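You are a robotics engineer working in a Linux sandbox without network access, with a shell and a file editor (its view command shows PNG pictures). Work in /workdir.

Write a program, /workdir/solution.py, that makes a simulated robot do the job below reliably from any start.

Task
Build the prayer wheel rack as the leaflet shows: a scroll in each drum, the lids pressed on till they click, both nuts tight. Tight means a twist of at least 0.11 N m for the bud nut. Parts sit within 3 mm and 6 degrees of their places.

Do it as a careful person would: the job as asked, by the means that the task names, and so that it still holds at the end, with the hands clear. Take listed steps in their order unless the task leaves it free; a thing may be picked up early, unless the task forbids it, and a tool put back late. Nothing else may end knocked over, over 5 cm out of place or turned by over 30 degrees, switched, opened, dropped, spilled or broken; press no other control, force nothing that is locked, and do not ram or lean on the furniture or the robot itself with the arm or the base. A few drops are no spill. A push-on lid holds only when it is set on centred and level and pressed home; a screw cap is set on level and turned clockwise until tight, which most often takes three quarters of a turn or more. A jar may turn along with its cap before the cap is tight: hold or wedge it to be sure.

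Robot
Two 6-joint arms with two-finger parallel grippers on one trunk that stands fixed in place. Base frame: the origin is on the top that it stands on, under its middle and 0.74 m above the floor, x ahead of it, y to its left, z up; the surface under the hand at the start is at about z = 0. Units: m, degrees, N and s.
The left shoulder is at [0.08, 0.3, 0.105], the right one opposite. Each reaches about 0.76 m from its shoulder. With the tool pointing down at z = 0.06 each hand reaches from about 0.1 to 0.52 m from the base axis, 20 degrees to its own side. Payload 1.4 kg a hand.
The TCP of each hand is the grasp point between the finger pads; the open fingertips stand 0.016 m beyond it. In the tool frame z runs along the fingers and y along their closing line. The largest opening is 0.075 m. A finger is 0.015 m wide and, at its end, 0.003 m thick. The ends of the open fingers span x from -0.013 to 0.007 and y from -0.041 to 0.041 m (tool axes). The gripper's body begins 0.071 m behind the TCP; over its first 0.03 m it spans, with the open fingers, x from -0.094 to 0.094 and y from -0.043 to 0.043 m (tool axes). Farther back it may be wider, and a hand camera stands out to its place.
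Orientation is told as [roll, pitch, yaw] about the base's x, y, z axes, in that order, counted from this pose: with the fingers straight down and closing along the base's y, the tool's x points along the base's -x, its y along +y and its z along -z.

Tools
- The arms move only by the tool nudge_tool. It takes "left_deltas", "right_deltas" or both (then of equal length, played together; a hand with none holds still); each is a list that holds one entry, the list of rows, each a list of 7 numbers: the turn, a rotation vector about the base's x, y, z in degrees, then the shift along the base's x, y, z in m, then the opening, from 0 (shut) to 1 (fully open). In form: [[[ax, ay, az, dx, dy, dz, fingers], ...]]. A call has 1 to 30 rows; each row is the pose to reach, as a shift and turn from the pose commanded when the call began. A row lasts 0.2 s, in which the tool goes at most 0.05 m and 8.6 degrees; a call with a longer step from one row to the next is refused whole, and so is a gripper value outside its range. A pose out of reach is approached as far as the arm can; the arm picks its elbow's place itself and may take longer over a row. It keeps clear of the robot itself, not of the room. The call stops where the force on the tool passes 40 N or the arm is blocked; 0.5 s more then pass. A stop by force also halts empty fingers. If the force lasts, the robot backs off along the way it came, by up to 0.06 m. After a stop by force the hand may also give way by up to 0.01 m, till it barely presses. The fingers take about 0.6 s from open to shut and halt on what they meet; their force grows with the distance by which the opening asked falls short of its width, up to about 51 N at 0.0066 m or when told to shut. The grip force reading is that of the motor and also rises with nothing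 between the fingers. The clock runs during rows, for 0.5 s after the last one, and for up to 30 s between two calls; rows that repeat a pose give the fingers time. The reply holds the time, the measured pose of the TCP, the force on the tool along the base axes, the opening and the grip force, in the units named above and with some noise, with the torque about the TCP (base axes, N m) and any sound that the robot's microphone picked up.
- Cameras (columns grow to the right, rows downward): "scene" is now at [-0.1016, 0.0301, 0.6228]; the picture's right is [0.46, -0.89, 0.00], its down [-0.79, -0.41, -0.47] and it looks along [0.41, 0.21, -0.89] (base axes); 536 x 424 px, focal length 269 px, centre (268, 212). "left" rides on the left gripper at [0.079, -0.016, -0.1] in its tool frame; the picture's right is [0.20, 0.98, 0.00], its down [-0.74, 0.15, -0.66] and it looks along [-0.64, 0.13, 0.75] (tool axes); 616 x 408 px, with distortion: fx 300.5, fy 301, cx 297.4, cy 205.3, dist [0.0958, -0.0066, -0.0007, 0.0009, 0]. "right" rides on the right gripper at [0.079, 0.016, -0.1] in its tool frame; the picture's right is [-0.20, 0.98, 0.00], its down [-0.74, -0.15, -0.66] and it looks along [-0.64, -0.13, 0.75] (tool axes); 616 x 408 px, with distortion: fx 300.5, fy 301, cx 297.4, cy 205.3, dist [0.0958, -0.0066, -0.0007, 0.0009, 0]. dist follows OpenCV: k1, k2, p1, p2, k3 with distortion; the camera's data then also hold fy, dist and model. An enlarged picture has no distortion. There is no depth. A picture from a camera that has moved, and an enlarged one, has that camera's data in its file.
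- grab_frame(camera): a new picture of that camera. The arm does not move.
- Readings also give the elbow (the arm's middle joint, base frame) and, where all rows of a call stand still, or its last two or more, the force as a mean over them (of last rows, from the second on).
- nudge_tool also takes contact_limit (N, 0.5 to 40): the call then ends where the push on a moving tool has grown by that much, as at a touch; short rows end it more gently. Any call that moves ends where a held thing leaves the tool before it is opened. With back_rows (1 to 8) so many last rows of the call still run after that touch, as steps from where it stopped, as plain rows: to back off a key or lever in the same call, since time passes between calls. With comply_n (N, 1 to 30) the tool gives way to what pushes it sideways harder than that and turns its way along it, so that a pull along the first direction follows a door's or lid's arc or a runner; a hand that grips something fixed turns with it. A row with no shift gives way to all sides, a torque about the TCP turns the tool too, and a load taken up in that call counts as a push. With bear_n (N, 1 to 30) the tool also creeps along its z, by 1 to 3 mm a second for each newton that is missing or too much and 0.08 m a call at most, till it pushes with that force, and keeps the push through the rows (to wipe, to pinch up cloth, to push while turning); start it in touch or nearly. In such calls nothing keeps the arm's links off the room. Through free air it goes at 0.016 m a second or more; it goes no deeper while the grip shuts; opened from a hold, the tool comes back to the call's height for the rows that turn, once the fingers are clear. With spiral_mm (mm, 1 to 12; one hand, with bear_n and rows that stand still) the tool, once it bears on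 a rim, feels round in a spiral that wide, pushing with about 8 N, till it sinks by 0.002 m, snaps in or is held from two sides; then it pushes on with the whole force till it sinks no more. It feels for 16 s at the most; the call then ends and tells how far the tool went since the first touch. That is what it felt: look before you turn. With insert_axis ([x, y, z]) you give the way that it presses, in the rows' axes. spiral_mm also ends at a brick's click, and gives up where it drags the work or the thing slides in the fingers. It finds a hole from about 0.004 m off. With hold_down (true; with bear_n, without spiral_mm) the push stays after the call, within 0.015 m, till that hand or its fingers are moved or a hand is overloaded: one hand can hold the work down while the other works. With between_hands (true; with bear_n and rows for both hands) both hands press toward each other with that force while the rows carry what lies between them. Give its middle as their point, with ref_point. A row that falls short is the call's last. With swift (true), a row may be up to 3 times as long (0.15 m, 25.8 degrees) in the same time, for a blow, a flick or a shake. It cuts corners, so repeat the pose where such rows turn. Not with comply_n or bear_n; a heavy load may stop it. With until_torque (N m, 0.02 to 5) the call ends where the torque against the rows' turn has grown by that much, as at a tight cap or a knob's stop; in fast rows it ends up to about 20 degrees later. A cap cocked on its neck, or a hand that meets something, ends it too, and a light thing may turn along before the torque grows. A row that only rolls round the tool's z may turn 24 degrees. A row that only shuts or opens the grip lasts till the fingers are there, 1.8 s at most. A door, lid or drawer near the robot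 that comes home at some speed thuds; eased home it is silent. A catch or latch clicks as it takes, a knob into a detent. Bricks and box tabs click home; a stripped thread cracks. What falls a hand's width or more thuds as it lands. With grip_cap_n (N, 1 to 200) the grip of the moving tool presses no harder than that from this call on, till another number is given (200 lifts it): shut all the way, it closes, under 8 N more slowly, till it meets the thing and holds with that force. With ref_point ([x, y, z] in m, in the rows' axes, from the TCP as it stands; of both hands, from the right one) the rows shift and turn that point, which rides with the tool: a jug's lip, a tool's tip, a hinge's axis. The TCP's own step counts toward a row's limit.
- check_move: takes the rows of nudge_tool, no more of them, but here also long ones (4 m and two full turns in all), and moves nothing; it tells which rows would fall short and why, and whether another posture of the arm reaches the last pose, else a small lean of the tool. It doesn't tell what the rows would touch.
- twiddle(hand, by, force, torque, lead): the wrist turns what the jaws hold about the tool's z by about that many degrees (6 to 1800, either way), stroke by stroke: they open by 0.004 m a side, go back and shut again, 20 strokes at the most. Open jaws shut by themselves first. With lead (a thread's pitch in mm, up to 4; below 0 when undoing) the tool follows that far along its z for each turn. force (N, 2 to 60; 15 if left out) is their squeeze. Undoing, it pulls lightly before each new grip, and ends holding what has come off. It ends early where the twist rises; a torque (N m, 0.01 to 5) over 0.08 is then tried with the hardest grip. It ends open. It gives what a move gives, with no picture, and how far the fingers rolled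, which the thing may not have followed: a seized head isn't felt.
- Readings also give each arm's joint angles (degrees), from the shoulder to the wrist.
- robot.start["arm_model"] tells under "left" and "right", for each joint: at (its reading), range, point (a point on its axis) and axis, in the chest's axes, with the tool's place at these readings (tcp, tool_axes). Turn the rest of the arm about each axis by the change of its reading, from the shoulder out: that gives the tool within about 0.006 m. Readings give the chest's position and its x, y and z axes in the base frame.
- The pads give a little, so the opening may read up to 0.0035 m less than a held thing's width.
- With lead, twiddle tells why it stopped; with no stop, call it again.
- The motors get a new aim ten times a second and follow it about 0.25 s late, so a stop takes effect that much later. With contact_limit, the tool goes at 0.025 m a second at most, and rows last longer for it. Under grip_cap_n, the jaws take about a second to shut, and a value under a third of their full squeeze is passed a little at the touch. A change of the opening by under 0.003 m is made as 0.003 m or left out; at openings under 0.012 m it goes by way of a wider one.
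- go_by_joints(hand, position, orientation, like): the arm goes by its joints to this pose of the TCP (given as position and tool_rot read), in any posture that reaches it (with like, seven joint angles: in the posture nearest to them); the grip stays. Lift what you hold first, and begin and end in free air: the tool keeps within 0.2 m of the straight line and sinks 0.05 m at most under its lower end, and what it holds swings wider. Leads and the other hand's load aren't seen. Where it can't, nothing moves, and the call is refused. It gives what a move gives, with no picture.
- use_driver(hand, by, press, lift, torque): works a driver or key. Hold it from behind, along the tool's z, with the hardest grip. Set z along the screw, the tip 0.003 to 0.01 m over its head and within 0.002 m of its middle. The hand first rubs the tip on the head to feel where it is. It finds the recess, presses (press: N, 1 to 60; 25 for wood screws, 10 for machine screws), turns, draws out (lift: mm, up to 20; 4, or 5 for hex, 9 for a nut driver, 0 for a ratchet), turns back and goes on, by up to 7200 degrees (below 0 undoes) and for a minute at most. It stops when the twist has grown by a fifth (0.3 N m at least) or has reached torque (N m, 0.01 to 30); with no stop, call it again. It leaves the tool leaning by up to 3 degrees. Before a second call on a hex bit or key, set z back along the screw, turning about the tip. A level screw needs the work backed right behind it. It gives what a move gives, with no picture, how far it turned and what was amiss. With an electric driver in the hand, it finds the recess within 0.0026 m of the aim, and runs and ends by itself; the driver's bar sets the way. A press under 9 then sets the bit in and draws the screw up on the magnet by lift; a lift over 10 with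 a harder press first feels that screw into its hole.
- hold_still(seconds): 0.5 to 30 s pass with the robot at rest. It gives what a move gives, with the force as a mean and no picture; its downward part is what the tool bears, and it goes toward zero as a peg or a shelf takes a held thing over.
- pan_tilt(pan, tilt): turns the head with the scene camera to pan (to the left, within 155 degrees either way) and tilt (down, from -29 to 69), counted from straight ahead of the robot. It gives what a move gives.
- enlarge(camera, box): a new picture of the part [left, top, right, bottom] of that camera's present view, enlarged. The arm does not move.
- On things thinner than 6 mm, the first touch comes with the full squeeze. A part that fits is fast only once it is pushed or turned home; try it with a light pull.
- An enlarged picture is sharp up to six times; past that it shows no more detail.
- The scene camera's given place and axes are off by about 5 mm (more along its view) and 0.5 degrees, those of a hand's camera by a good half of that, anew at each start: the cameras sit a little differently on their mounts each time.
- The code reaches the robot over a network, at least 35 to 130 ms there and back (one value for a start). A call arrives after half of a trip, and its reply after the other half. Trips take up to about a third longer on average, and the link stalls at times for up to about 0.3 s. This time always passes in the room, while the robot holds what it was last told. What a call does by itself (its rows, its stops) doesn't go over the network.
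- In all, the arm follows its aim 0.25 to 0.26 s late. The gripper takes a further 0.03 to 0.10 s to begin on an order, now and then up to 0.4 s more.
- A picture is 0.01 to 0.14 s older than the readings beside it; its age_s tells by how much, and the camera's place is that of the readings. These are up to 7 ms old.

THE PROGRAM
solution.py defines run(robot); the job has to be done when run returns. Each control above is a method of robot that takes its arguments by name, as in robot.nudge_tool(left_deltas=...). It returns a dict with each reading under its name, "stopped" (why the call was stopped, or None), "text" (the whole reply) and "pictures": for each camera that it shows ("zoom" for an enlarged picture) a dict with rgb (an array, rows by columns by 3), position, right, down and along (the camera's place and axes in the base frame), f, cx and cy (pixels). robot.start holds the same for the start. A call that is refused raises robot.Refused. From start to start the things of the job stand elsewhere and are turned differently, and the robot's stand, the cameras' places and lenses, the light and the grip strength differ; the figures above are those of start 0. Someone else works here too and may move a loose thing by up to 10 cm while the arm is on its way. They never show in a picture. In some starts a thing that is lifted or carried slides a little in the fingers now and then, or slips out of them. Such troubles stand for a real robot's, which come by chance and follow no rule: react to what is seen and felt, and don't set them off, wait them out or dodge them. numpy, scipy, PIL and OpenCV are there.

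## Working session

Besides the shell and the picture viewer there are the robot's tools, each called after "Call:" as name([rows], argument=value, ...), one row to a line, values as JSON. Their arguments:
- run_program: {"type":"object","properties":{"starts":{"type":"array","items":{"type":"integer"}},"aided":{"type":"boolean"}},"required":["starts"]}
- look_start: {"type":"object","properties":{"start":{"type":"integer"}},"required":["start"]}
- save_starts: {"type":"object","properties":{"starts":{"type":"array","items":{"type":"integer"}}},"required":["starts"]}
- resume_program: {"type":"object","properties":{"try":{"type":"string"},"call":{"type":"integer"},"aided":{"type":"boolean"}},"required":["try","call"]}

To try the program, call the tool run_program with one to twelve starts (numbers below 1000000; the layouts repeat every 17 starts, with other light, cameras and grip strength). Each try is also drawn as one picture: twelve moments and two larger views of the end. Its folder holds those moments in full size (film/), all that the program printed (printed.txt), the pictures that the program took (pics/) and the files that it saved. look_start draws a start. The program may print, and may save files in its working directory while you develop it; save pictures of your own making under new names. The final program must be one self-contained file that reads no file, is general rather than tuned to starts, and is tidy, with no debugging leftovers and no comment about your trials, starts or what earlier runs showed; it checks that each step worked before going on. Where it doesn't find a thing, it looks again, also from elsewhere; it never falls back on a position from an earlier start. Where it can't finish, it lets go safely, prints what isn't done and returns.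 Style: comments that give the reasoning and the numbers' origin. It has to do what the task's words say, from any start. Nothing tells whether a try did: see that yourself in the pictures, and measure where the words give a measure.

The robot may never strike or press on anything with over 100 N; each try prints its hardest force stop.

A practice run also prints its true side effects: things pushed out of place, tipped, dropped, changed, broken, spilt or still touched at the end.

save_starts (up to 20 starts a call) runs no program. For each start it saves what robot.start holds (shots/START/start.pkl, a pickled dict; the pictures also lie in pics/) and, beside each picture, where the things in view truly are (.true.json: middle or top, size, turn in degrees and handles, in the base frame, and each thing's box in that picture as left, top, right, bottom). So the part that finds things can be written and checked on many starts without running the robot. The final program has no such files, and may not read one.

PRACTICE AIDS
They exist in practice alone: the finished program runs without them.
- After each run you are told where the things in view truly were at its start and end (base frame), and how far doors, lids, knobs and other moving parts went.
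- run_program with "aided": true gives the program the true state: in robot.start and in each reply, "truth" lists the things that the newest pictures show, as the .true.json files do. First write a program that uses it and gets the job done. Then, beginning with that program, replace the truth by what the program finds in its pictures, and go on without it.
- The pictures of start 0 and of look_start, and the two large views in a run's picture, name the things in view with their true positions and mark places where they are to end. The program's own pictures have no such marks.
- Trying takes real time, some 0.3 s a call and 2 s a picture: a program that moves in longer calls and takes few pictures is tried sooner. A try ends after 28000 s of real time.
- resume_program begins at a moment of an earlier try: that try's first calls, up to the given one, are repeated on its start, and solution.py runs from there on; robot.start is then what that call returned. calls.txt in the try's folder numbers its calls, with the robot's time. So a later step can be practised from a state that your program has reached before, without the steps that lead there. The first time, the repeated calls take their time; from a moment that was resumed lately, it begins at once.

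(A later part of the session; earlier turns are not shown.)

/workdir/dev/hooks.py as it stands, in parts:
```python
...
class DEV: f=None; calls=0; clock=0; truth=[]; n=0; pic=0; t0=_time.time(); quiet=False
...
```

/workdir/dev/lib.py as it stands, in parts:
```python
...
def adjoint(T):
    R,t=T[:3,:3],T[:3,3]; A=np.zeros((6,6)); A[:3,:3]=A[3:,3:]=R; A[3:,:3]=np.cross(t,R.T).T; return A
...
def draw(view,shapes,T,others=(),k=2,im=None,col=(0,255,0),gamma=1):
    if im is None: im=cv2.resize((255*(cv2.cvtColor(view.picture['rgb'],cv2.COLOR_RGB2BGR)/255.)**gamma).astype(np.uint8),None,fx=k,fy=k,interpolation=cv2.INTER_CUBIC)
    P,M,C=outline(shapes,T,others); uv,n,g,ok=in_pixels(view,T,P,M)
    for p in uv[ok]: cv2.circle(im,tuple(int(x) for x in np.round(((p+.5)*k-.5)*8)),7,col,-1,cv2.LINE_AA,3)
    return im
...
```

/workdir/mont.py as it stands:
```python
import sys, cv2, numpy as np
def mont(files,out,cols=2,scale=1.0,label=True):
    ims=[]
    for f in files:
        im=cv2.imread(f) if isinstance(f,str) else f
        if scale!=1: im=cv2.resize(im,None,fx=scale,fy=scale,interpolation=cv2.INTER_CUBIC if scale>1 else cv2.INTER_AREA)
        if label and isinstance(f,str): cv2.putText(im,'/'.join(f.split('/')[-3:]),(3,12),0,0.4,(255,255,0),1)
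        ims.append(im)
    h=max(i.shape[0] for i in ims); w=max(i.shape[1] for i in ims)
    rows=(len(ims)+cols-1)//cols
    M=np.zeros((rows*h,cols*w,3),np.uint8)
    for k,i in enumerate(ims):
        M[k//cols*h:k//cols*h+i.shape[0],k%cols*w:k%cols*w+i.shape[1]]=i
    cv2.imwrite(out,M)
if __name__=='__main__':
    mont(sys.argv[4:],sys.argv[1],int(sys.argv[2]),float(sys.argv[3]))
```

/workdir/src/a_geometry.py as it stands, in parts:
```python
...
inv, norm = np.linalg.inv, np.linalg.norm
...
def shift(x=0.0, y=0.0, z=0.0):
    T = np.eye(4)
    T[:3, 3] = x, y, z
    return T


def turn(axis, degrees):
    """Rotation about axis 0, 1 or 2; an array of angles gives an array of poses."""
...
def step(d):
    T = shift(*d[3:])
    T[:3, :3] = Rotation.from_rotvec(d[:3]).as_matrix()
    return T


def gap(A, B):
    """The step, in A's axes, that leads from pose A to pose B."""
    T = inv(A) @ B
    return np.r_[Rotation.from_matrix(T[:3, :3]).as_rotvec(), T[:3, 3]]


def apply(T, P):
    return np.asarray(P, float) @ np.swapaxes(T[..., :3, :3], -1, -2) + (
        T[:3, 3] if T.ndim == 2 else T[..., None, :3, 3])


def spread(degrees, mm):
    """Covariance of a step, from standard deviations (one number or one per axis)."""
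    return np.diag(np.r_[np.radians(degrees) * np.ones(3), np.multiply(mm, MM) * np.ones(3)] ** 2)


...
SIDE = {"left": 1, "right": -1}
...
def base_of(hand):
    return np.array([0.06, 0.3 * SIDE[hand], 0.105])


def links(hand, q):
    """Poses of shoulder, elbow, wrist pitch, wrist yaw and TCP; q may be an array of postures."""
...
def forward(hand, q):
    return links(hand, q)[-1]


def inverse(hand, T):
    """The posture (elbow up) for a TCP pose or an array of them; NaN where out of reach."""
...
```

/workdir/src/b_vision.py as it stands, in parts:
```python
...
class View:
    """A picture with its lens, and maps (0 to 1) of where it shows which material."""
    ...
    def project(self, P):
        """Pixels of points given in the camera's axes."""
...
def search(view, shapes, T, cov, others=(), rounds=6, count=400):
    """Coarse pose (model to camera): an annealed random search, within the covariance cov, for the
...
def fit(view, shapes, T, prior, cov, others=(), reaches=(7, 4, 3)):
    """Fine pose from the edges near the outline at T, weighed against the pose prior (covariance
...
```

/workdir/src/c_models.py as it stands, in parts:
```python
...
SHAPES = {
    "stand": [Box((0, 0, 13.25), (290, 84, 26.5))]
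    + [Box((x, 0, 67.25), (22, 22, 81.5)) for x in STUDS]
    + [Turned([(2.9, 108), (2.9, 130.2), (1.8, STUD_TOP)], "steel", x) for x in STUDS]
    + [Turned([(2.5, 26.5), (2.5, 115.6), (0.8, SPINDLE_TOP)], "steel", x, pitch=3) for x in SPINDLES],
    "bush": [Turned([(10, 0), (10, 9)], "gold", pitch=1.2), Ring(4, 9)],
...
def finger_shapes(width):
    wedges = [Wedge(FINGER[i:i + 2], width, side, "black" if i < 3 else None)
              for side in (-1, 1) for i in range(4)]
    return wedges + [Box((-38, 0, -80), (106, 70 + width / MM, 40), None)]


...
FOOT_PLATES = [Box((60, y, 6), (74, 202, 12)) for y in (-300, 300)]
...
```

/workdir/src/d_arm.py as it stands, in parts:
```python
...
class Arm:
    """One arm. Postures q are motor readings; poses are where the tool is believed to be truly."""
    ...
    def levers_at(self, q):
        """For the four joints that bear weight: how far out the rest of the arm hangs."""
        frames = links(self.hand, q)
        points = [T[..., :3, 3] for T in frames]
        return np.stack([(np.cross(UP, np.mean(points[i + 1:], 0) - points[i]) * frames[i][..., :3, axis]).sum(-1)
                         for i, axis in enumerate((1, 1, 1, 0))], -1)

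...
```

```bash
cd /workdir && cat > dev/t11.py <<'E'
exec(open('/workdir/dev/lib.py').read()); DEV.quiet=True
ST=shift(0.276,0.07)@turn(2,-90); out=[]
rail=shift(0.195,0.059)@turn(2,-89)
for run_ in sorted(glob.glob('/workdir/runs/011_*')):
    for d in pickle.load(open(run_+'/data.pkl','rb')):
        pic=dict(d['pic']); pic['rgb']=cv2.imdecode(pic['rgb'],1); v=View(pic); h=d['hand']
        L=d['lens']@step(d['mount']); f=lambda e: inv(forward(h,d['q']+e)@L)@ST
        T0=f(np.zeros(6)); J=np.array([gap(T0,f(0.01*e))/0.01 for e in np.eye(6)]).T
        cov=J@np.diag([3.,3,3,4,4,4])**2@J.T+spread(0.3,3)
        others=[(inv(L),finger_shapes(0.075)),(T0@inv(ST)@rail,SHAPES['rail'])]; best=None
        prev=[o for o in out if o['run']==run_ and o['hand']==h and o['share']>0.55]
        starts=[(T0,cov,1500)]
        if prev: starts.insert(0,(f(np.median([o['e'] for o in prev],0)),cov/6,500))
        for T1,c,n in starts:
            r=fit(v,SHAPES['stand'],search(v,SHAPES['stand'],T1,c,others[:1],count=n,rounds=7),T1,cov,others[:1],reaches=(10,7,4,3))
            if best is None or r[2]>best[2]: best=r
            if best[2]>0.6: break
        T,c,share,n=best
        e=inverse(h,ST@inv(T)@inv(L))-d['q']
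        out.append(dict(run=run_,hand=h,q=d['q'],cmd=d['cmd'],L=L,T=T,cov=c,share=share,n=n,e=e,rep=d['rep']))
        tcp=(ST@inv(T)@inv(L))[:3,3]-forward(h,d['q'])[:3,3]
        if run_.endswith('start1'): print(h[0],d['rep'],'%.2f'%share,np.round(d['q']),'e',np.round(e,1),'lag',np.round(d['cmd']-d['q'],1),'tcp',np.round(tcp*1000))
pickle.dump(out,open('/workdir/dev/calib.pkl','wb'))
print(np.sort([o['share'] for o in out]).round(2)[::6])
E
time python dev/t11.py
```

```text
l 0 0.71 [-19. -29. 110.  80. -24. -49.] e [ 0.4  0.1 -0.5  1.1 -0.   0.3] lag [-0.2 -0.5  0.9  0.8 -0.9 -1. ] tcp [-3.  2.  1.]
l 1 0.71 [-18. -28. 110.  79. -24. -50.] e [ 0.1 -0.1 -0.2  0.9 -0.2  0.1] lag [ 0.1  0.5 -1.3 -1.1  1.1  1.3] tcp [-3.  1.  1.]
l 0 0.72 [-43.   1.  90.  81.  -6. -40.] e [-0.1 -0.1 -0.1  1.   0.5  0.8] lag [-0.4  0.6 -1.2  0.9  0.8  1. ] tcp [-3.  3.  1.]
l 0 0.69 [-62. -27. 111.  67.   7.  13.] e [-0.3  0.1  0.1  1.1  0.1  0.5] lag [-0.6 -0.6  0.9 -1.1  1.1  1.1] tcp [-3.  3. -2.]
l 0 0.66 [-53.   4.  86.  83.   8.  52.] e [-0.4 -0.   0.3  0.6 -0.1  0.8] lag [ 0.5  0.8 -1.2  0.9  0.7  1.1] tcp [-4.  1. -1.]
l 1 0.65 [-53.   6.  86.  83.   8.  52.] e [0.1 0.1 0.3 0.6 0.  0.5] lag [-0.1 -1.4  1.2 -1.1 -0.8 -1. ] tcp [-2.  3. -2.]
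l 0 0.64 [-83. -16. 102.  82.  28.  68.] e [-0.8  0.4  0.4  1.1  0.2  1.4] lag [-0.4 -0.8  1.2  0.1  1.2  1.1] tcp [-3.  3. -4.]
l 0 0.50 [-78. -18. 121.  51.  31.  46.] e [-3.1  0.8 -0.4  3.   2.1  3.8] lag [ 0.4 -0.9  1.2 -1.4  1.1 -1. ] tcp [-11.   3.  -3.]
l 0 0.64 [-24.   2.  94.  80. -19.  97.] e [-0.1  0.2 -1.   1.1 -0.2  0.5] lag [-0.2  0.9  1.  -0.2  0.3  0.9] tcp [-1. -1.  3.]
l 1 0.65 [-24.   2.  94.  82. -20.  96.] e [-0.1  0.5 -1.3  1.2 -0.2  0.6] lag [-0.5 -1.   0.7 -0.8  1.  -0.8] tcp [-0. -1.  3.]
l 0 0.62 [-75.  13.  83.  83.  29.  87.] e [-0.9 -0.   1.2  0.2  0.   0.8] lag [ 0.5  0.7 -0.8  0.5  0.1 -0.8] tcp [-6.  3. -5.]
l 0 0.64 [-54. -15. 107.  76.  15.  52.] e [-0.2  0.1  0.   0.8 -0.2  0.5] lag [ 0.5 -0.7  0.7 -1.  -0.6 -1.2] tcp [-3.  1. -1.]
l 0 0.70 [-70. -39. 114.  83.  21.  42.] e [-3.2  0.4 -0.   2.1  1.4  4. ] lag [-0.9 -0.3  1.   0.8  1.4 -0.5] tcp [-6.  2. -2.]
l 1 0.69 [-71. -38. 114.  83.  21.  43.] e [-3.3  0.2 -0.3  2.3  1.3  3.9] lag [ 0.6  0.3 -1.2 -1.2 -0.9  0.7] tcp [-7.  3. -0.]
l 0 0.74 [-79.  -2. 104.  79.  30. -89.] e [-0.2  0.1  0.7  0.2  0.2  0.9] lag [ 0.   0.5  1.   0.6  1.2 -1.3] tcp [-1.  3. -3.]
l 0 0.87 [-23.  -7.  95.  82. -27. -71.] e [ 0.5 -0.1 -0.2  0.9 -0.1 -0.1] lag [-0.3  0.5  0.8 -0.7 -0.5  0.8] tcp [-2.  3.  1.]
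l 0 0.70 [ -0. -35. 122.  78. -37. -67.] e [ 0.9  0.2 -0.5  1.2 -0.6 -0.6] lag [ 1.2 -0.1  0.8 -0.5 -1.4  0. ] tcp [-2.  1.  2.]
l 1 0.68 [  0. -34. 122.  79. -38. -68.] e [ 0.9  0.2 -0.4  1.  -0.5 -0.2] lag [-0.7  0.1 -1.1  0.6  1.  -0.3] tcp [-2.  1.  1.]
l 0 0.71 [-37. -24. 109.  70. -16. -32.] e [ 0.1 -0.3  0.5  0.5 -0.   0. ] lag [-0.3 -0.6  1.  -1.2  0.6  0.9] tcp [-3.  2. -2.]
l 0 0.70 [-59. -12.  93.  79.   4.  10.] e [-0.5  0.   0.3  0.9  0.4  0.9] lag [-0.3  0.7 -1.3  0.9  1.   1.3] tcp [-4.  3. -2.]
l 0 0.57 [-69. -10. 108.  60.  21.  41.] e [ 0.1  0.3  0.2  0.9 -0.2  0.3] lag [-0.3  0.8  1.1 -1.2  1.1  1.3] tcp [-2.  3. -3.]
l 1 0.59 [-69. -10. 108.  59.  21.  42.] e [-0.3  0.2  0.3  0.9 -0.1  0.4] lag [ 0.6 -0.6 -1.1  1.  -0.9 -1.1] tcp [-4.  3. -4.]
l 0 0.64 [-61. -29. 121.  67.  22.  45.] e [-0.6  0.2  0.1  1.  -0.1  0.8] lag [ 0.5 -0.3  0.8  1.2  0.8  0.8] tcp [-4.  2. -2.]
l 0 0.68 [-85. -33. 123.  62.  29.  42.] e [-0.7  0.4  0.2  1.4  0.3  1. ] lag [-0.3 -0.6  1.  -1.2  1.  -0.8] tcp [-2.  4. -4.]
r 0 0.69 [ 18. -25. 108.  80.  36.  60.] e [ 0.2 -6.5 -0.1 -0.5 -0.6 -2.7] lag [ 0.2 -0.5  1.1 -0.6  1.2  1.3] tcp [-12.  -4.  19.]
r 1 0.70 [ 18. -24. 108.  78.  36.  60.] e [-0.5 -6.5 -0.6  0.9 -0.3 -1.3] lag [-0.4  0.7 -1.6 -0.9 -0.9 -0.7] tcp [-13.  -6.  21.]
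r 0 0.78 [46. -7. 84. 80. 18. 35.] e [ 4.7 -4.4  2.4 -5.5 -2.2 -6.1] lag [ 0.1  0.7 -1.3  0.3 -0.6 -0.7] tcp [-14.  14.  14.]
r 0 0.74 [ 53. -32. 114.  59.  12.  15.] e [ 8.1 -3.6  0.4 -4.2 -5.3 -7.8] lag [ 0.3 -0.6  1.  -1.1 -0.7 -1. ] tcp [-18.  17.  19.]
r 0 0.70 [68. -2. 93. 60. -4. -7.] e [ 5.3 -2.1  1.4 -4.7 -2.9 -5.7] lag [ 0.2  1.  -1.7  0.6 -0.7 -0.8] tcp [-22.  21.  12.]
r 1 0.71 [68. -2. 93. 60. -4. -7.] e [ 5.6 -2.1  1.5 -4.9 -3.1 -5.8] lag [-0.4 -1.2  1.2 -1.2  0.7  0.9] tcp [-23.  22.  12.]
r 0 0.61 [ 71.  19.  60.  82.  -8. -22.] e [ 4.3 -1.9  2.1 -5.3 -1.4 -5.4] lag [ 0.5  1.3 -1.5  1.1 -0.8 -1.1] tcp [-22.  23.   7.]
r 0 0.62 [ 79.  22.  83.  67. -39. -76.] e [ 3.8  0.  -0.4 -1.8 -0.3 -6.6] lag [ 0.5  1.1  1.1 -0.8 -1.2 -1.3] tcp [-23.  22.   4.]
r 0 0.66 [ 94. -21. 107.  64. -27. -39.] e [ 10.5   4.   -4.4   0.8  -6.1 -12.5] lag [ 0.5 -0.7  1.  -1.1 -1.4 -1.2] tcp [-42.  24.  12.]
r 1 0.64 [ 95. -20. 107.  63. -28. -39.] e [ 10.5   3.9  -4.4   0.9  -5.7 -12.3] lag [-0.5  0.8 -1.6  1.1 -0.9 -0.7] tcp [-43.  23.  12.]
r 0 0.59 [ 76.  -7. 114.  41. -25. -33.] e [ 7.1  0.2 -2.1  0.  -4.4 -8.5] lag [-0.4  1.   0.8 -0.9  1.   0.9] tcp [-31.  23.  15.]
r 0 0.70 [ 84.  -6.  83.  78. -17. -31.] e [ 6.7  1.1 -2.1 -2.5 -2.9 -7.9] lag [ 0.4  0.9 -1.5  1.   0.8 -0.4] tcp [-30.  25.  10.]
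r 0 0.73 [ 81.  17.  83.  83. -30.  86.] e [ 4.9  0.3 -0.3 -2.7  0.2 -7.2] lag [-0.4  1.1  0.8  0.4  0.9  0.8] tcp [-28.  19.  -1.]
r 1 0.74 [ 81.  18.  83.  82. -30.  86.] e [ 4.7  0.3 -0.3 -2.7 -0.1 -7.1] lag [ 0.3 -1.4  0.8 -0.6  0.9 -1.1] tcp [-26.  18.  -1.]
r 0 0.72 [26.  7. 90. 76. 39. 79.] e [ 3.4 -6.1  4.  -6.8 -2.  -5.3] lag [-0.1 -1.2  1.  -0.8  1.2 -0.8] tcp [-8. 12. 14.]
r 0 0.76 [43. 18. 68. 80. 27. 62.] e [ 3.4 -5.1  5.4 -7.7 -1.8 -4.8] lag [ 0.4  1.2 -1.7  1.3 -0.8 -0.7] tcp [-11.  16.  11.]
r 0 0.74 [58. 18. 61. 83.  9. 25.] e [ 3.6 -3.1  1.6 -4.2 -1.4 -5.4] lag [ 0.3  0.9 -1.1  0.8 -0.8 -1.1] tcp [-17.  16.  15.]
r 1 0.71 [58. 19. 62. 83.  9. 25.] e [ 4.3 -3.6  2.2 -4.5 -1.9 -5.7] lag [-0.2  0.6  0.6 -0.8  0.8  0.7] tcp [-20.  17.  15.]
r 0 0.63 [57.  3. 79. 78.  5. 15.] e [ 5.3 -1.  -2.4 -1.5 -2.1 -6.6] lag [-0.4 -0.8  0.4 -0.7 -0.8 -1. ] tcp [-20.  22.  18.]
r 0 0.72 [ 66. -24.  96.  76.  -3.  -5.] e [ 9.4 -1.1 -0.9 -3.2 -4.9 -9.4] lag [ 0.5 -0.6  0.8  0.7 -0.9 -1.1] tcp [-24.  22.  15.]
r 0 0.72 [ 77. -31. 114.  59. -11. -13.] e [ 9.9 -0.4 -1.3 -2.6 -6.2 -8.8] lag [ 0.5 -0.5  0.9 -1.  -0.8 -0.9] tcp [-27.  20.  17.]
r 1 0.72 [ 77. -31. 114.  58. -10. -13.] e [ 9.8 -0.6 -1.  -2.8 -6.  -8.9] lag [-0.   0.3 -1.2  0.9  0.3  0.7] tcp [-28.  20.  17.]
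r 0 0.70 [100. -44. 116.  81. -30. -44.] e [ 13.2   3.4  -2.3   0.4  -5.4 -14.9] lag [ 0.7 -0.5  0.9  1.1 -1.1 -1.4] tcp [-31.  22.  10.]
r 0 0.64 [ 68.  14.  77.  82. -19. -67.] e [ 4.4 -1.7  1.5 -4.  -0.4 -5.8] lag [-0.3  1.  -1.4 -0.3  0.8 -0.9] tcp [-20.  24.   5.]
[0.46 0.56 0.59 0.6  0.61 0.62 0.63 0.63 0.64 0.65 0.66 0.67 0.67 0.68 0.69 0.7  0.7  0.71 0.71 0.72 0.73 0.74 0.75 0.78]
real	0m21.168s
user	0m20.560s
sys	0m0.802s
```

```bash
cd /workdir && cat > dev/t12.py <<'E'
exec(open('/workdir/dev/lib.py').read()); DEV.quiet=True
from scipy.optimize import least_squares
ST=shift(0.276,0.07)@turn(2,-90); D=pickle.load(open('/workdir/dev/calib.pkl','rb'))
sc=np.r_[[np.pi/180]*3,[1e-3]*3]
def lev(h,q):
    class A: hand=h
    return Arm.levers_at(A,q)
blocks={'zero':(6,5),'base':(6,np.r_[4,4,4,20,20,20]),'tool':(6,np.r_[4,4,4,10,10,10]),'sag':(4,10),'gain':(6,5),'back':(6,.5),'stand':(3,[.5,.5,.5]),'world':(6,np.r_[4,4,4,20,20,20])}
def model(h,d,p):
    q=d['q']+p.get('zero',0)
    if 'sag' in p: q=q+(d['lev']*p['sag'])@np.eye(4,6,1)
    if 'gain' in p: q=q+p['gain']*(d['q']-[0,0,90,70,0,0])/100
    if 'back' in p: q=q+p['back']*np.clip((d['cmd']-d['q'])/.6,-1,1)
    T=forward(h,q)
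    if 'base' in p: B=shift(*base_of(h)); T=B@step(p['base']*sc)@inv(B)@T
    if 'tool' in p: T=T@step(p['tool']*sc)
    S=ST
    if 'stand' in p: S=ST@shift(*p['stand'][:2]*1e-3)@turn(2,p['stand'][2])
    return T,S
for run_ in sorted({d['run'] for d in D}):
  for h in SIDE:
    E=[d for d in D if d['run']==run_ and d['hand']==h and d['share']>.55]
    for d in E: d['lev']=lev(h,d['q'])
    print(run_[-8:],h,len(E))
    for names in (['zero'],['base'],['tool'],['zero','sag'],['zero','base'],['zero','tool'],['zero','gain'],['zero','base','sag'],['zero','base','tool','sag'],['zero','base','tool','sag','back'],['zero','base','tool','sag','gain']):
        sd=np.concatenate([np.ones(blocks[n][0])*blocks[n][1] for n in names])
        def unpack(x):
            p={};i=0
            for n in names: p[n]=x[i:i+blocks[n][0]]; i+=blocks[n][0]
            return p
        def res(x,raw=False):
            p=unpack(x); r=[]
            for d in E:
                T,S=model(h,d,p); r.append(gap(T,S@inv(d['T'])@inv(d['L']))/sc)
            r=np.array(r)
            return r if raw else np.r_[(r/[.2,.2,.2,1,1,1]).ravel(),x/sd]
        s=least_squares(res,np.zeros(len(sd)),loss='soft_l1'); r=res(s.x,True)
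        print('  %-28s'%'+'.join(names),'rms',np.sqrt((r**2).mean(0)).round(2),{k:v.round(1) for k,v in unpack(s.x).items()} if names in(['zero','base','sag'],['base']) else '')
E
time python dev/t12.py 2>&1 | sed 's/array//g' | cut -c1-220
```

```text
1_start1 left 23
  zero                         rms [0.34 0.22 0.23 2.64 1.23 1.68] 
  base                         rms [0.28 0.47 0.29 2.43 1.3  1.79] {'base': ([ 0.7,  0.5,  0.3, -4.4,  2.3,  2.1])}
  tool                         rms [0.57 0.42 0.42 2.29 1.96 1.68] 
  zero+sag                     rms [0.34 0.17 0.2  2.44 1.42 1.56] 
  zero+base                    rms [0.2  0.17 0.23 1.49 0.93 0.93] 
  zero+tool                    rms [0.25 0.24 0.23 1.93 0.89 1.35] 
  zero+gain                    rms [0.35 0.17 0.22 2.39 1.02 1.72] 
  zero+base+sag                rms [0.17 0.17 0.24 1.47 0.9  0.81] {'zero': ([ 0.1,  1. , -2.7,  1.2, -0.9,  0.5]), 'base': ([ 0.7, -0.7,  0. ,  0. ,  4.5, -2.8]), 'sag': ([-1.4,  6. , -0.1, -1.9])}
  zero+base+tool+sag           rms [0.15 0.13 0.23 1.01 0.74 0.78] 
  zero+base+tool+sag+back      rms [0.13 0.13 0.2  0.89 0.69 0.73] 
  zero+base+tool+sag+gain      rms [0.16 0.12 0.21 1.01 0.67 0.78] 
1_start1 right 24
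  zero                         rms [ 1.95  0.59  0.46  5.86 10.73  7.88] 
  base                         rms [ 1.73  1.58  1.2   6.84  8.95 12.07] {'base': ([  5.3,  -0.9,  -1.2, -28.6,  32.2, -15. ])}
  tool                         rms [ 3.55  1.93  2.29 11.69 15.38  5.69] 
  zero+sag                     rms [ 1.78  1.    0.56  3.4  10.12  7.31] 
  zero+base                    rms [0.44 0.44 0.36 2.49 2.67 4.87] 
  zero+tool                    rms [1.11 0.49 0.38 4.42 6.62 5.94] 
  zero+gain                    rms [1.92 0.77 0.57 3.41 9.81 7.14] 
  zero+base+sag                rms [0.46 0.42 0.36 2.37 2.7  4.76] {'zero': ([-0.1, -0.1, -1.2, -5.7,  0.9, -1.9]), 'base': ([ -0.7,  -0.7,  -0.1, -27.9,  -4.2,   4.3]), 'sag': ([ 1.4,  2.3, -0.7,  5.4])}
  zero+base+tool+sag           rms [0.48 0.33 0.36 2.37 2.62 4.71] 
  zero+base+tool+sag+back      rms [0.51 0.33 0.36 2.23 2.32 4.7 ] 
  zero+base+tool+sag+gain      rms [0.5  0.32 0.35 2.47 2.46 4.7 ] 
_start18 left 21
  zero                         rms [0.4  0.4  0.25 2.97 1.06 1.64] 
  base                         rms [0.43 0.59 0.26 2.45 0.86 1.67] {'base': ([ 0.6,  0.5,  0.3, -4.3,  2.2,  2.5])}
  tool                         rms [0.7  0.56 0.35 2.59 1.98 1.62] 
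  zero+sag                     rms [0.42 0.38 0.23 2.98 1.17 1.49] 
  zero+base                    rms [0.23 0.35 0.26 1.58 0.84 1.14] 
  zero+tool                    rms [0.3  0.4  0.26 2.08 0.71 1.45] 
  zero+gain                    rms [0.46 0.36 0.29 2.62 0.96 1.62] 
  zero+base+sag                rms [0.23 0.35 0.26 1.59 0.79 1.05] {'zero': ([ 0.2,  1.3, -2.1,  1. , -0.9,  0.1]), 'base': ([-0. , -1. ,  0.1, -0.9,  3.1, -2.2]), 'sag': ([0. , 4.7, 2.5, 1.9])}
  zero+base+tool+sag           rms [0.22 0.32 0.26 1.34 0.8  0.98] 
  zero+base+tool+sag+back      rms [0.18 0.32 0.23 1.27 0.73 0.9 ] 
  zero+base+tool+sag+gain      rms [0.21 0.32 0.23 1.35 0.76 0.91] 
_start18 right 24
  zero                         rms [ 2.04  0.62  0.51  6.05 11.03  8.74] 
  base                         rms [ 1.75  1.69  1.21  6.9   9.35 12.18] {'base': ([  5.1,  -1.1,  -1.5, -29.9,  31.6, -13.2])}
  tool                         rms [ 3.48  2.11  2.31 12.07 15.63  5.75] 
  zero+sag                     rms [ 1.74  0.95  0.57  3.98 10.95  8.19] 
  zero+base                    rms [0.51 0.51 0.36 3.26 3.2  5.58] 
  zero+tool                    rms [1.07 0.6  0.4  5.83 6.99 6.58] 
  zero+gain                    rms [ 1.9   0.82  0.64  3.84 10.31  8.11] 
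  zero+base+sag                rms [0.51 0.46 0.36 3.19 3.25 5.44] {'zero': ([ 0.1, -0.4, -1. , -5.6,  1. , -2.4]), 'base': ([ -0.9,  -1.1,   0. , -25.5,  -4.2,   4.6]), 'sag': ([ 1.9,  2.6, -0.2,  6.8])}
  zero+base+tool+sag           rms [0.51 0.42 0.37 3.12 3.19 5.38] 
  zero+base+tool+sag+back      rms [0.54 0.42 0.34 2.96 3.14 5.31] 
  zero+base+tool+sag+gain      rms [0.53 0.41 0.38 3.25 2.98 5.4 ] 
_start35 left 24
  zero                         rms [0.79 0.64 0.26 3.63 2.19 4.31] 
  base                         rms [0.62 0.8  0.32 2.93 2.07 3.72] {'base': ([ 0.9,  0.4,  0.3, -5.6,  2.3,  2.9])}
  tool                         rms [0.83 0.85 0.43 3.57 3.2  4.04] 
  zero+sag                     rms [0.81 0.64 0.24 3.69 2.12 3.97] 
  zero+base                    rms [0.55 0.7  0.28 2.61 1.83 3.15] 
  zero+tool                    rms [0.65 0.68 0.26 2.91 2.27 3.96] 
  zero+gain                    rms [0.78 0.7  0.26 3.43 2.23 3.96] 
  zero+base+sag                rms [0.54 0.69 0.27 2.58 1.84 3.16] {'zero': ([ 0.3,  1.3, -1.9,  1.6, -0.8,  0. ]), 'base': ([ 0.4, -0.8,  0.2, -3.3,  3.4, -5.5]), 'sag': ([-0.1, -0.6,  9.4, -1.2])}
  zero+base+tool+sag           rms [0.54 0.7  0.26 2.37 1.84 3.1 ] 
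  zero+base+tool+sag+back      rms [0.51 0.72 0.23 2.26 1.89 2.93] 
  zero+base+tool+sag+gain      rms [0.53 0.72 0.26 2.27 1.9  3.04] 
_start35 right 24
  zero                         rms [1.71 0.62 0.53 4.78 9.34 7.41] 
  base                         rms [ 1.75  1.23  1.26  7.86  9.07 11.02] {'base': ([  5.4,  -0.6,  -1.2, -28.7,  32.8, -13.2])}
  tool                         rms [ 3.49  1.69  2.18 12.21 14.96  5.16] 
  zero+sag                     rms [1.33 1.06 0.58 3.09 9.68 6.23] 
  zero+base                    rms [0.49 0.48 0.42 1.86 2.44 5.11] 
  zero+tool                    rms [0.91 0.49 0.46 4.48 6.92 5.11] 
  zero+gain                    rms [1.38 1.05 0.57 3.4  9.83 6.22] 
  zero+base+sag                rms [0.45 0.5  0.41 1.83 2.44 5.03] {'zero': ([ 0. ,  0. , -1.7, -5.8,  1. , -2. ]), 'base': ([ -0.5,  -0.5,   0. , -25.8,  -4.2,   4.5]), 'sag': ([ 1.6,  4.7, -1.7,  3. ])}
  zero+base+tool+sag           rms [0.45 0.47 0.42 1.82 2.48 4.88] 
  zero+base+tool+sag+back      rms [0.43 0.46 0.38 1.77 2.55 4.82] 
  zero+base+tool+sag+gain      rms [0.46 0.46 0.4  1.71 2.46 4.88] 
real	0m40.256s
user	0m39.640s
sys	0m0.098s
```

```bash
cd /workdir && cat > dev/t13.py <<'E'
exec(open('/workdir/dev/lib.py').read()); DEV.quiet=True
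ST=shift(0.276,0.07)@turn(2,-90); D=pickle.load(open('/workdir/dev/calib.pkl','rb'))
sc=np.r_[[np.pi/180]*3,[1e-3]*3]
# residual in base axes at the TCP
for h in SIDE:
  for run_ in sorted({d['run'] for d in D}):
    E=[d for d in D if d['run']==run_ and d['hand']==h and d['share']>.58 and not d['rep']]
    if run_.endswith('start1') :
      for d in sorted(E,key=lambda d:d['q'][0]):
        T=ST@inv(d['T'])@inv(d['L']); R=forward(h,d['q']); B=turn(2,d['q'][0])[:3,:3]
        rot=Rotation.from_matrix(T[:3,:3]@R[:3,:3].T).as_rotvec(degrees=True); dp=(T-R)[:3,3]*1000
        print(h[0],np.round(d['q']).astype(int),'pos',np.round(R[:3,3]*1000).astype(int),'rot(arm plane)',np.round(rot@B,1),'dp base',np.round(dp).astype(int),'dp arm',np.round(dp@B).astype(int),'sd',np.round(np.sqrt(np.diag(d['cov'])[:3]).max()*57,2))
E
python dev/t13.py; python - <<'E'
import pickle,numpy as np
np.set_printoptions(precision=4,suppress=True,linewidth=200)
for s in (0,1,2):
    S=pickle.load(open(f'/workdir/shots/{s}/start.pkl','rb'))
    for h in('left','right'):
        m=S['arm_model'][h]
        print(s,h,[np.round(j['point'],4).tolist() for j in m['joints']][:3] if 'joints' in m else str(m)[:300], S['chest position'])
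E
```

```text
l [-85 -33 123  62  29  42] pos [132 103 168] rot(arm plane) [-0.1  1.4  0.2] dp base [-2  4 -4] dp arm [-4 -2 -4] sd 0.15
l [-83 -16 102  82  28  68] pos [130  86 197] rot(arm plane) [-0.   1.3  0.5] dp base [-3  3 -4] dp arm [-4 -3 -4] sd 0.17
l [-79  -2 104  79  30 -89] pos [227  68 181] rot(arm plane) [0.2 0.6 0.6] dp base [-1  3 -3] dp arm [-3  0 -3] sd 0.09
l [-75  13  83  83  29  87] pos [185 -13 155] rot(arm plane) [ 0.   1.  -0.1] dp base [-6  3 -5] dp arm [-4 -5 -5] sd 0.16
l [-70 -39 114  83  21  42] pos [135 183 197] rot(arm plane) [0.  1.1 0.8] dp base [-6  2 -2] dp arm [-4 -5 -2] sd 0.16
l [-62 -27 111  67   7  13] pos [169 114 195] rot(arm plane) [-0.1  1.2  0.1] dp base [-3  3 -2] dp arm [-4 -1 -2] sd 0.14
l [-61 -29 121  67  22  45] pos [186 146 154] rot(arm plane) [-0.3  1.   0.1] dp base [-4  2 -2] dp arm [-3 -2 -2] sd 0.12
l [-59 -12  93  79   4  10] pos [187  94 220] rot(arm plane) [0.  1.1 0.4] dp base [-4  3 -2] dp arm [-4 -2 -2] sd 0.12
l [-54 -15 107  76  15  52] pos [202 127 168] rot(arm plane) [-0.3  0.8  0.2] dp base [-3  1 -1] dp arm [-3 -2 -1] sd 0.16
l [-53   4  86  83   8  52] pos [225  67 180] rot(arm plane) [-0.2  0.8  0.3] dp base [-4  1 -1] dp arm [-3 -3 -1] sd 0.09
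l [-43   1  90  81  -6 -40] pos [265 122 179] rot(arm plane) [0.4 0.9 0.7] dp base [-3  3  1] dp arm [-5  0  1] sd 0.15
l [-37 -24 109  70 -16 -32] pos [219 149 194] rot(arm plane) [-0.   0.7  0.1] dp base [-3  2 -2] dp arm [-4  0 -2] sd 0.12
l [-24   2  94  80 -19  97] pos [292  91 185] rot(arm plane) [-0.2  0.5  0.4] dp base [-1 -1  3] dp arm [ 0 -1  3] sd 0.21
l [-23  -7  95  82 -27 -71] pos [282 163 194] rot(arm plane) [-0.1  0.6  0.4] dp base [-2  3  1] dp arm [-3  2  1] sd 0.15
l [-19 -29 110  80 -24 -49] pos [217 209 196] rot(arm plane) [-0.1  0.8  0.6] dp base [-3  2  1] dp arm [-3  1  1] sd 0.14
l [  0 -35 122  78 -37 -67] pos [212 231 168] rot(arm plane) [-0.4  0.6  0.4] dp base [-2  1  2] dp arm [-2  1  2] sd 0.12
r [ 18 -25 108  80  36  60] pos [ 223 -177  206] rot(arm plane) [ 0.2 -5.5 -2.1] dp base [-12  -4  19] dp arm [-13   0  19] sd 0.14
r [26  7 90 76 39 79] pos [319 -95 168] rot(arm plane) [-1.  -5.7 -1. ] dp base [-8 12 14] dp arm [-2 14 14] sd 0.12
r [43 18 68 80 27 62] pos [312 -11 195] rot(arm plane) [-0.3 -5.4 -1.3] dp base [-11  16  11] dp arm [ 3 19 11] sd 0.3
r [46 -7 84 80 18 35] pos [232 -85 248] rot(arm plane) [ 0.9 -5.7 -1.6] dp base [-14  14  14] dp arm [ 1 20 14] sd 0.16
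r [ 53 -32 114  59  12  15] pos [ 180 -101  206] rot(arm plane) [ 1.6 -5.9 -1.1] dp base [-18  17  19] dp arm [ 3 24 19] sd 0.15
r [57  3 79 78  5 15] pos [227 -38 219] rot(arm plane) [ 0.7 -4.4 -1.6] dp base [-20  22  18] dp arm [ 7 28 18] sd 0.18
r [58 18 61 83  9 25] pos [253  15 218] rot(arm plane) [ 0.7 -4.9 -1.9] dp base [-17  16  15] dp arm [ 4 23 15] sd 0.22
r [ 66 -24  96  76  -3  -5] pos [ 152 -104  253] rot(arm plane) [ 1.8 -6.  -1.1] dp base [-24  22  15] dp arm [11 30 15] sd 0.16
r [ 68  14  77  82 -19 -67] pos [202  11 170] rot(arm plane) [ 0.7 -6.1 -1.1] dp base [-20  24   5] dp arm [15 28  5] sd 0.15
r [68 -2 93 60 -4 -7] pos [191   9 195] rot(arm plane) [ 0.9 -6.  -1.1] dp base [-22  21  12] dp arm [11 28 12] sd 0.19
r [ 71  19  60  82  -8 -22] pos [188  52 221] rot(arm plane) [ 0.9 -5.8 -1.2] dp base [-22  23   7] dp arm [14 29  7] sd 0.21
r [ 76  -7 114  41 -25 -33] pos [185  13 136] rot(arm plane) [ 0.9 -5.6 -1.6] dp base [-31  23  15] dp arm [15 36 15] sd 0.17
r [ 77 -31 114  59 -11 -13] pos [133 -76 210] rot(arm plane) [ 1.5 -6.2 -0.6] dp base [-27  20  17] dp arm [14 31 17] sd 0.15
r [ 79  22  83  67 -39 -76] pos [203  75 119] rot(arm plane) [ 0.8 -6.3 -1.3] dp base [-23  22   4] dp arm [18 27  4] sd 0.13
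r [ 81  17  83  83 -30  86] pos [231  14 182] rot(arm plane) [ 0.4 -6.4 -1.3] dp base [-28  19  -1] dp arm [14 31 -1] sd 0.1
r [ 84  -6  83  78 -17 -31] pos [114 -18 248] rot(arm plane) [ 1.1 -5.9 -1.2] dp base [-30  25  10] dp arm [21 32 10] sd 0.18
r [ 94 -21 107  64 -27 -39] pos [ 93 -42 207] rot(arm plane) [ 0.6 -5.8 -1.9] dp base [-42  24  12] dp arm [27 40 12] sd 0.21
r [100 -44 116  81 -30 -44] pos [  94 -161  208] rot(arm plane) [ 1.6 -6.4 -0.4] dp base [-31  22  10] dp arm [27 26 10] sd 0.2
0 left {'at': [0.67, 25.37, 0.0, 72.74, 82.43, 89.3, 1.09], 'range': [[-148.0, 173.0], [-88.0, 118.0], [0.0, 0.0], [2.0, 175.0], [-88.0, 88.0], [2.0, 178.0], [-118.0, 118.0]], 'point': [[0.06, 0.3, -0.0409], [0.08, 0.2997, 0.0], [0.08, 0.2997, 0.0], [0.1931, 0.2984, 0.2386], [0.4441, 0.2955, 0.2634], [0.48 [0.0002, 0.0001, 0.105]
0 right {'at': [0.6, 25.25, 0.0, 74.54, 80.87, 89.1, 0.83], 'range': [[-148.0, 173.0], [-88.0, 118.0], [0.0, 0.0], [2.0, 175.0], [-88.0, 88.0], [2.0, 178.0], [-118.0, 118.0]], 'point': [[0.06, -0.3, -0.0409], [0.08, -0.2998, 0.0], [0.08, -0.2998, 0.0], [0.1926, -0.2986, 0.2388], [0.4442, -0.2959, 0.2563], [ [0.0002, 0.0001, 0.105]
1 left {'at': [0.62, 25.24, 0.0, 75.38, 79.97, 89.16, 1.07], 'range': [[-148.0, 173.0], [-88.0, 118.0], [0.0, 0.0], [2.0, 175.0], [-88.0, 88.0], [2.0, 178.0], [-118.0, 118.0]], 'point': [[0.06, 0.3, -0.0409], [0.08, 0.2998, 0.0], [0.08, 0.2998, 0.0], [0.1926, 0.2985, 0.2388], [0.4444, 0.2958, 0.2526], [0.4 [-0.0, -0.0001, 0.1049]
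1 right {'at': [0.53, 26.25, 0.0, 71.94, 83.01, 89.23, 1.05], 'range': [[-148.0, 173.0], [-88.0, 118.0], [0.0, 0.0], [2.0, 175.0], [-88.0, 88.0], [2.0, 178.0], [-118.0, 118.0]], 'point': [[0.06, -0.3, -0.0409], [0.08, -0.2998, 0.0], [0.08, -0.2998, 0.0], [0.1968, -0.2987, 0.2368], [0.4478, -0.2964, 0.2613], [-0.0, -0.0001, 0.1049]
2 left {'at': [0.57, 24.88, 0.0, 77.11, 78.88, 89.12, 0.85], 'range': [[-148.0, 173.0], [-88.0, 118.0], [0.0, 0.0], [2.0, 175.0], [-88.0, 88.0], [2.0, 178.0], [-118.0, 118.0]], 'point': [[0.06, 0.3, -0.0409], [0.08, 0.2998, 0.0], [0.08, 0.2998, 0.0], [0.1911, 0.2987, 0.2395], [0.4432, 0.2962, 0.2473], [0.4 [-0.0001, 0.0001, 0.1052]
2 right {'at': [0.54, 25.95, 0.0, 73.72, 81.38, 89.22, 0.95], 'range': [[-148.0, 173.0], [-88.0, 118.0], [0.0, 0.0], [2.0, 175.0], [-88.0, 88.0], [2.0, 178.0], [-118.0, 118.0]], 'point': [[0.06, -0.3, -0.0409], [0.08, -0.2998, 0.0], [0.08, -0.2998, 0.0], [0.1955, -0.2987, 0.2374], [0.4471, -0.2963, 0.2554], [-0.0001, 0.0001, 0.1052]
```

```bash
cd /workdir && cat > dev/t14.py <<'E'
exec(open('/workdir/dev/lib.py').read()); DEV.quiet=True
from scipy.optimize import least_squares
ST=shift(0.276,0.07)@turn(2,-90); D=pickle.load(open('/workdir/dev/calib.pkl','rb'))
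sc=np.r_[[np.pi/180]*3,[1e-3]*3]
def frames(h,q):
    s,e,p,y,t=links(h,q); b=shift(*base_of(h))
    return dict(base=b,turn=b@turn(2,q[0]),shoulder=s,elbow=e,pitch=p,yaw=y,tool=t)
for h in SIDE:
  for run_ in sorted({d['run'] for d in D})[:2]:
    E=[d for d in D if d['run']==run_ and d['hand']==h and d['share']>.58]
    Y=[];A=[];names=[]
    for d in E:
        F=frames(h,d['q']); R=F['tool']; T=ST@inv(d['T'])@inv(d['L']); Y.append(gap(R,T)/sc); cols={}
        for k,f in F.items():
            Ad=adjoint(inv(R)@f)
            for i,n in enumerate(['rx','ry','rz','x','y','z']): cols[k+'.'+n]=Ad[:,i]*sc[i]/sc
        ax=['turn.rz','shoulder.ry','elbow.ry','pitch.ry','yaw.rx',None]
        roll=adjoint(inv(R)@F['yaw'])[:,2]*sc[0]/sc
        for j in range(6):
            c=cols[ax[j]] if ax[j] else roll; a=np.radians(d['q'][j])
            cols['q%d*q'%j]=c*(a-np.radians([0,0,90,70,0,0][j])); cols['q%d*cos'%j]=c*np.cos(a); cols['q%d*q2'%j]=c*(a-np.radians([0,0,90,70,0,0][j]))**2
            cols['q%d*lag'%j]=c*np.clip((d['cmd']-d['q'])[j]/.6,-1,1)
        class X: hand=h
        lv=Arm.levers_at(X,d['q'])
        for j in range(4): cols['sag%d'%(j+1)]=cols[ax[j+1]]*lv[j]
        for i,n in enumerate('xyz'):
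            for k,m in enumerate('xyz'): cols['field.%s*%s'%(n,m)]=cols['base.'+n]*(R[k,3]-[.2,0,.2][k])*10
        names=list(cols); A.append(np.array(list(cols.values())).T)
    W=1/np.array([.2,.2,.2,1,1,1]); Y=(np.array(Y)*W).ravel(); A=(np.array(A)*W[:,None]).reshape(len(Y),-1); use=[]
    def err(u):
        x=np.linalg.lstsq(A[:,u],Y,rcond=None)[0]; r=Y-A[:,u]@x; return np.sqrt((r**2).mean()),x,r
    print(h,run_[-7:])
    for it in range(12):
        use.append(min(range(len(names)),key=lambda k:err(use+[k])[0]))
        for rep in range(2):
          for i in range(len(use)): use[i]=min(range(len(names)),key=lambda k:err(use[:i]+[k]+use[i+1:])[0]-1e-9*(k==use[i]))
        e,x,r=err(use)
        if it in(2,4,6,8,11): print(' ',it+1,np.sqrt(((r.reshape(-1,6)/W)**2).mean(0)).round(2),' '.join('%s=%.1f'%(names[k],v) for k,v in zip(use,x)))
E
python dev/t14.py
```

```text
left _start1
  3 [0.22 0.28 0.27 1.63 1.24 1.34] pitch.ry=0.9 q0*cos=0.7 yaw.y=-3.4
  5 [0.22 0.28 0.26 1.05 0.7  1.36] pitch.ry=0.9 q0*cos=0.6 yaw.y=-4.0 tool.x=1.9 base.x=1.6
  7 [0.24 0.2  0.23 1.03 0.8  1.14] q3*cos=0.9 q0*cos=1.0 yaw.y=-4.2 tool.x=1.5 yaw.rz=-0.3 yaw.ry=0.7 turn.rx=-0.2
  9 [0.17 0.18 0.21 0.89 0.84 1.12] sag4=-2.9 q0*cos=1.1 yaw.y=-4.5 tool.x=1.4 yaw.rz=-0.4 yaw.ry=0.8 turn.rx=-0.2 q0*lag=-0.2 sag3=5.4
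  12 [0.16 0.18 0.16 0.95 0.72 1.09] sag4=-2.3 q0*cos=0.9 yaw.y=-4.3 tool.x=1.6 yaw.rz=-0.5 yaw.ry=0.8 pitch.rx=-1.0 q0*lag=-0.2 sag3=4.6 shoulder.rz=0.3 q5*q=-0.1 elbow.rz=0.9
left start18
  3 [0.35 0.43 0.34 1.55 0.99 1.78] pitch.ry=0.9 field.x*x=3.9 yaw.y=-1.8
  5 [0.31 0.41 0.26 1.26 1.17 1.33] pitch.ry=0.8 field.x*x=3.5 yaw.y=-3.7 elbow.rx=-0.3 field.y*y=1.0
  7 [0.26 0.4  0.23 1.19 1.19 1.22] pitch.ry=0.8 field.x*x=3.8 yaw.y=-4.7 elbow.rx=-0.5 field.y*y=1.0 q0*lag=-0.3 tool.rz=0.3
  9 [0.26 0.4  0.19 1.16 1.   1.24] pitch.ry=0.8 field.x*x=3.8 yaw.y=-4.7 elbow.rx=-0.5 field.y*y=1.0 q0*lag=-0.3 tool.rz=0.3 field.y*x=1.5 q5*lag=-0.1
  12 [0.23 0.34 0.19 1.15 0.9  1.19] pitch.ry=0.8 field.x*x=2.7 yaw.y=-3.6 base.rz=0.8 field.y*y=1.7 q0*lag=-0.3 turn.x=2.7 yaw.rz=-0.5 base.x=-2.8 q4*q=0.5 q4*cos=-0.3 q5*lag=-0.1
right _start1
  3 [0.58 0.69 0.38 3.88 3.41 7.2 ] pitch.ry=-6.2 base.x=-38.0 elbow.rx=1.4
  5 [0.57 0.54 0.29 2.65 2.86 4.65] pitch.ry=-5.8 base.x=-29.9 yaw.rz=-1.6 yaw.z=5.4 field.z*y=-3.8
  7 [0.55 0.43 0.29 2.53 2.74 4.05] pitch.ry=-5.8 base.x=-29.6 yaw.rz=-1.6 yaw.z=5.3 field.z*y=-4.6 field.z*x=4.1 q4*q=-0.8
  9 [0.5  0.39 0.28 2.38 2.85 3.99] pitch.ry=-5.8 base.x=-27.8 yaw.rz=-4.2 yaw.z=5.8 field.z*y=-4.4 field.z*x=3.9 q4*q=-0.9 tool.rz=-3.2 pitch.rz=-0.6
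  12 [0.43 0.39 0.29 2.02 2.24 3.18] pitch.ry=-6.1 base.x=-37.9 base.z=8.6 field.y*x=3.4 field.x*x=4.1 yaw.y=8.9 base.rx=-0.4 yaw.rz=-0.9 pitch.rz=-1.6 turn.y=-21.5 base.rz=0.9 sag4=4.2
right start18
  3 [0.65 0.8  0.34 4.54 3.87 7.88] pitch.ry=-6.1 base.x=-39.0 elbow.rx=1.5
  5 [0.61 0.63 0.3  3.48 3.42 5.35] pitch.ry=-5.7 base.x=-30.5 yaw.rz=-1.6 yaw.z=5.6 field.z*y=-4.4
  7 [0.59 0.48 0.3  3.34 3.18 4.69] pitch.ry=-5.6 base.x=-31.2 yaw.rz=-1.6 shoulder.z=5.4 field.z*y=-5.2 field.z*x=4.9 q4*q=-1.4
  9 [0.53 0.48 0.27 3.07 3.02 3.6 ] pitch.ry=-5.7 base.x=-35.6 tool.rz=0.9 field.x*x=2.4 yaw.y=12.5 base.z=7.7 q4*q=-1.0 pitch.rz=-0.7 turn.y=-16.1
  12 [0.51 0.47 0.28 2.73 2.74 3.13] pitch.ry=-6.2 base.x=-40.7 yaw.rz=-1.1 base.rx=-0.6 yaw.y=11.1 base.z=9.8 q4*q=-0.6 pitch.rz=-1.5 turn.y=-25.8 field.y*x=4.8 field.x*x=4.1 base.rz=0.9
```

```bash
cd /workdir && ls runs/011_start1/pics | grep -i scene | head; cat > dev/t15.py <<'E'
exec(open('/workdir/dev/lib.py').read()); DEV.quiet=True
ims=[]
for f in ['/workdir/shots/1/start.pkl','/workdir/shots/3/start.pkl']:
    S=pickle.load(open(f,'rb')); v=View(S['pictures']['scene'])
    im=draw(v,FOOT_PLATES,inv(v.told),k=2)
    for h in SIDE:
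        j,sd=S[h+'_joint angles'],SIDE[h]; q=np.array([-sd*j[0],j[1],j[3],j[4],sd*(j[5]-90),sd*j[6]])
        for T in links(h,q): cv2.circle(im,tuple(int(x*2) for x in v.project(apply(inv(v.told),T[:3,3]))),4,(0,0,255),-1)
        im=draw(v,finger_shapes(.075),inv(v.told)@forward(h,q),im=im,col=(255,255,0))
    ims.append(im)
cv2.imwrite('/tmp/m.png',np.hstack(ims))
E
python dev/t15.py
```

```text
000_scene.json
000_scene.png
007_scene.json
007_scene.png
038_scene.json
038_scene.png
058_scene.json
058_scene.png
```

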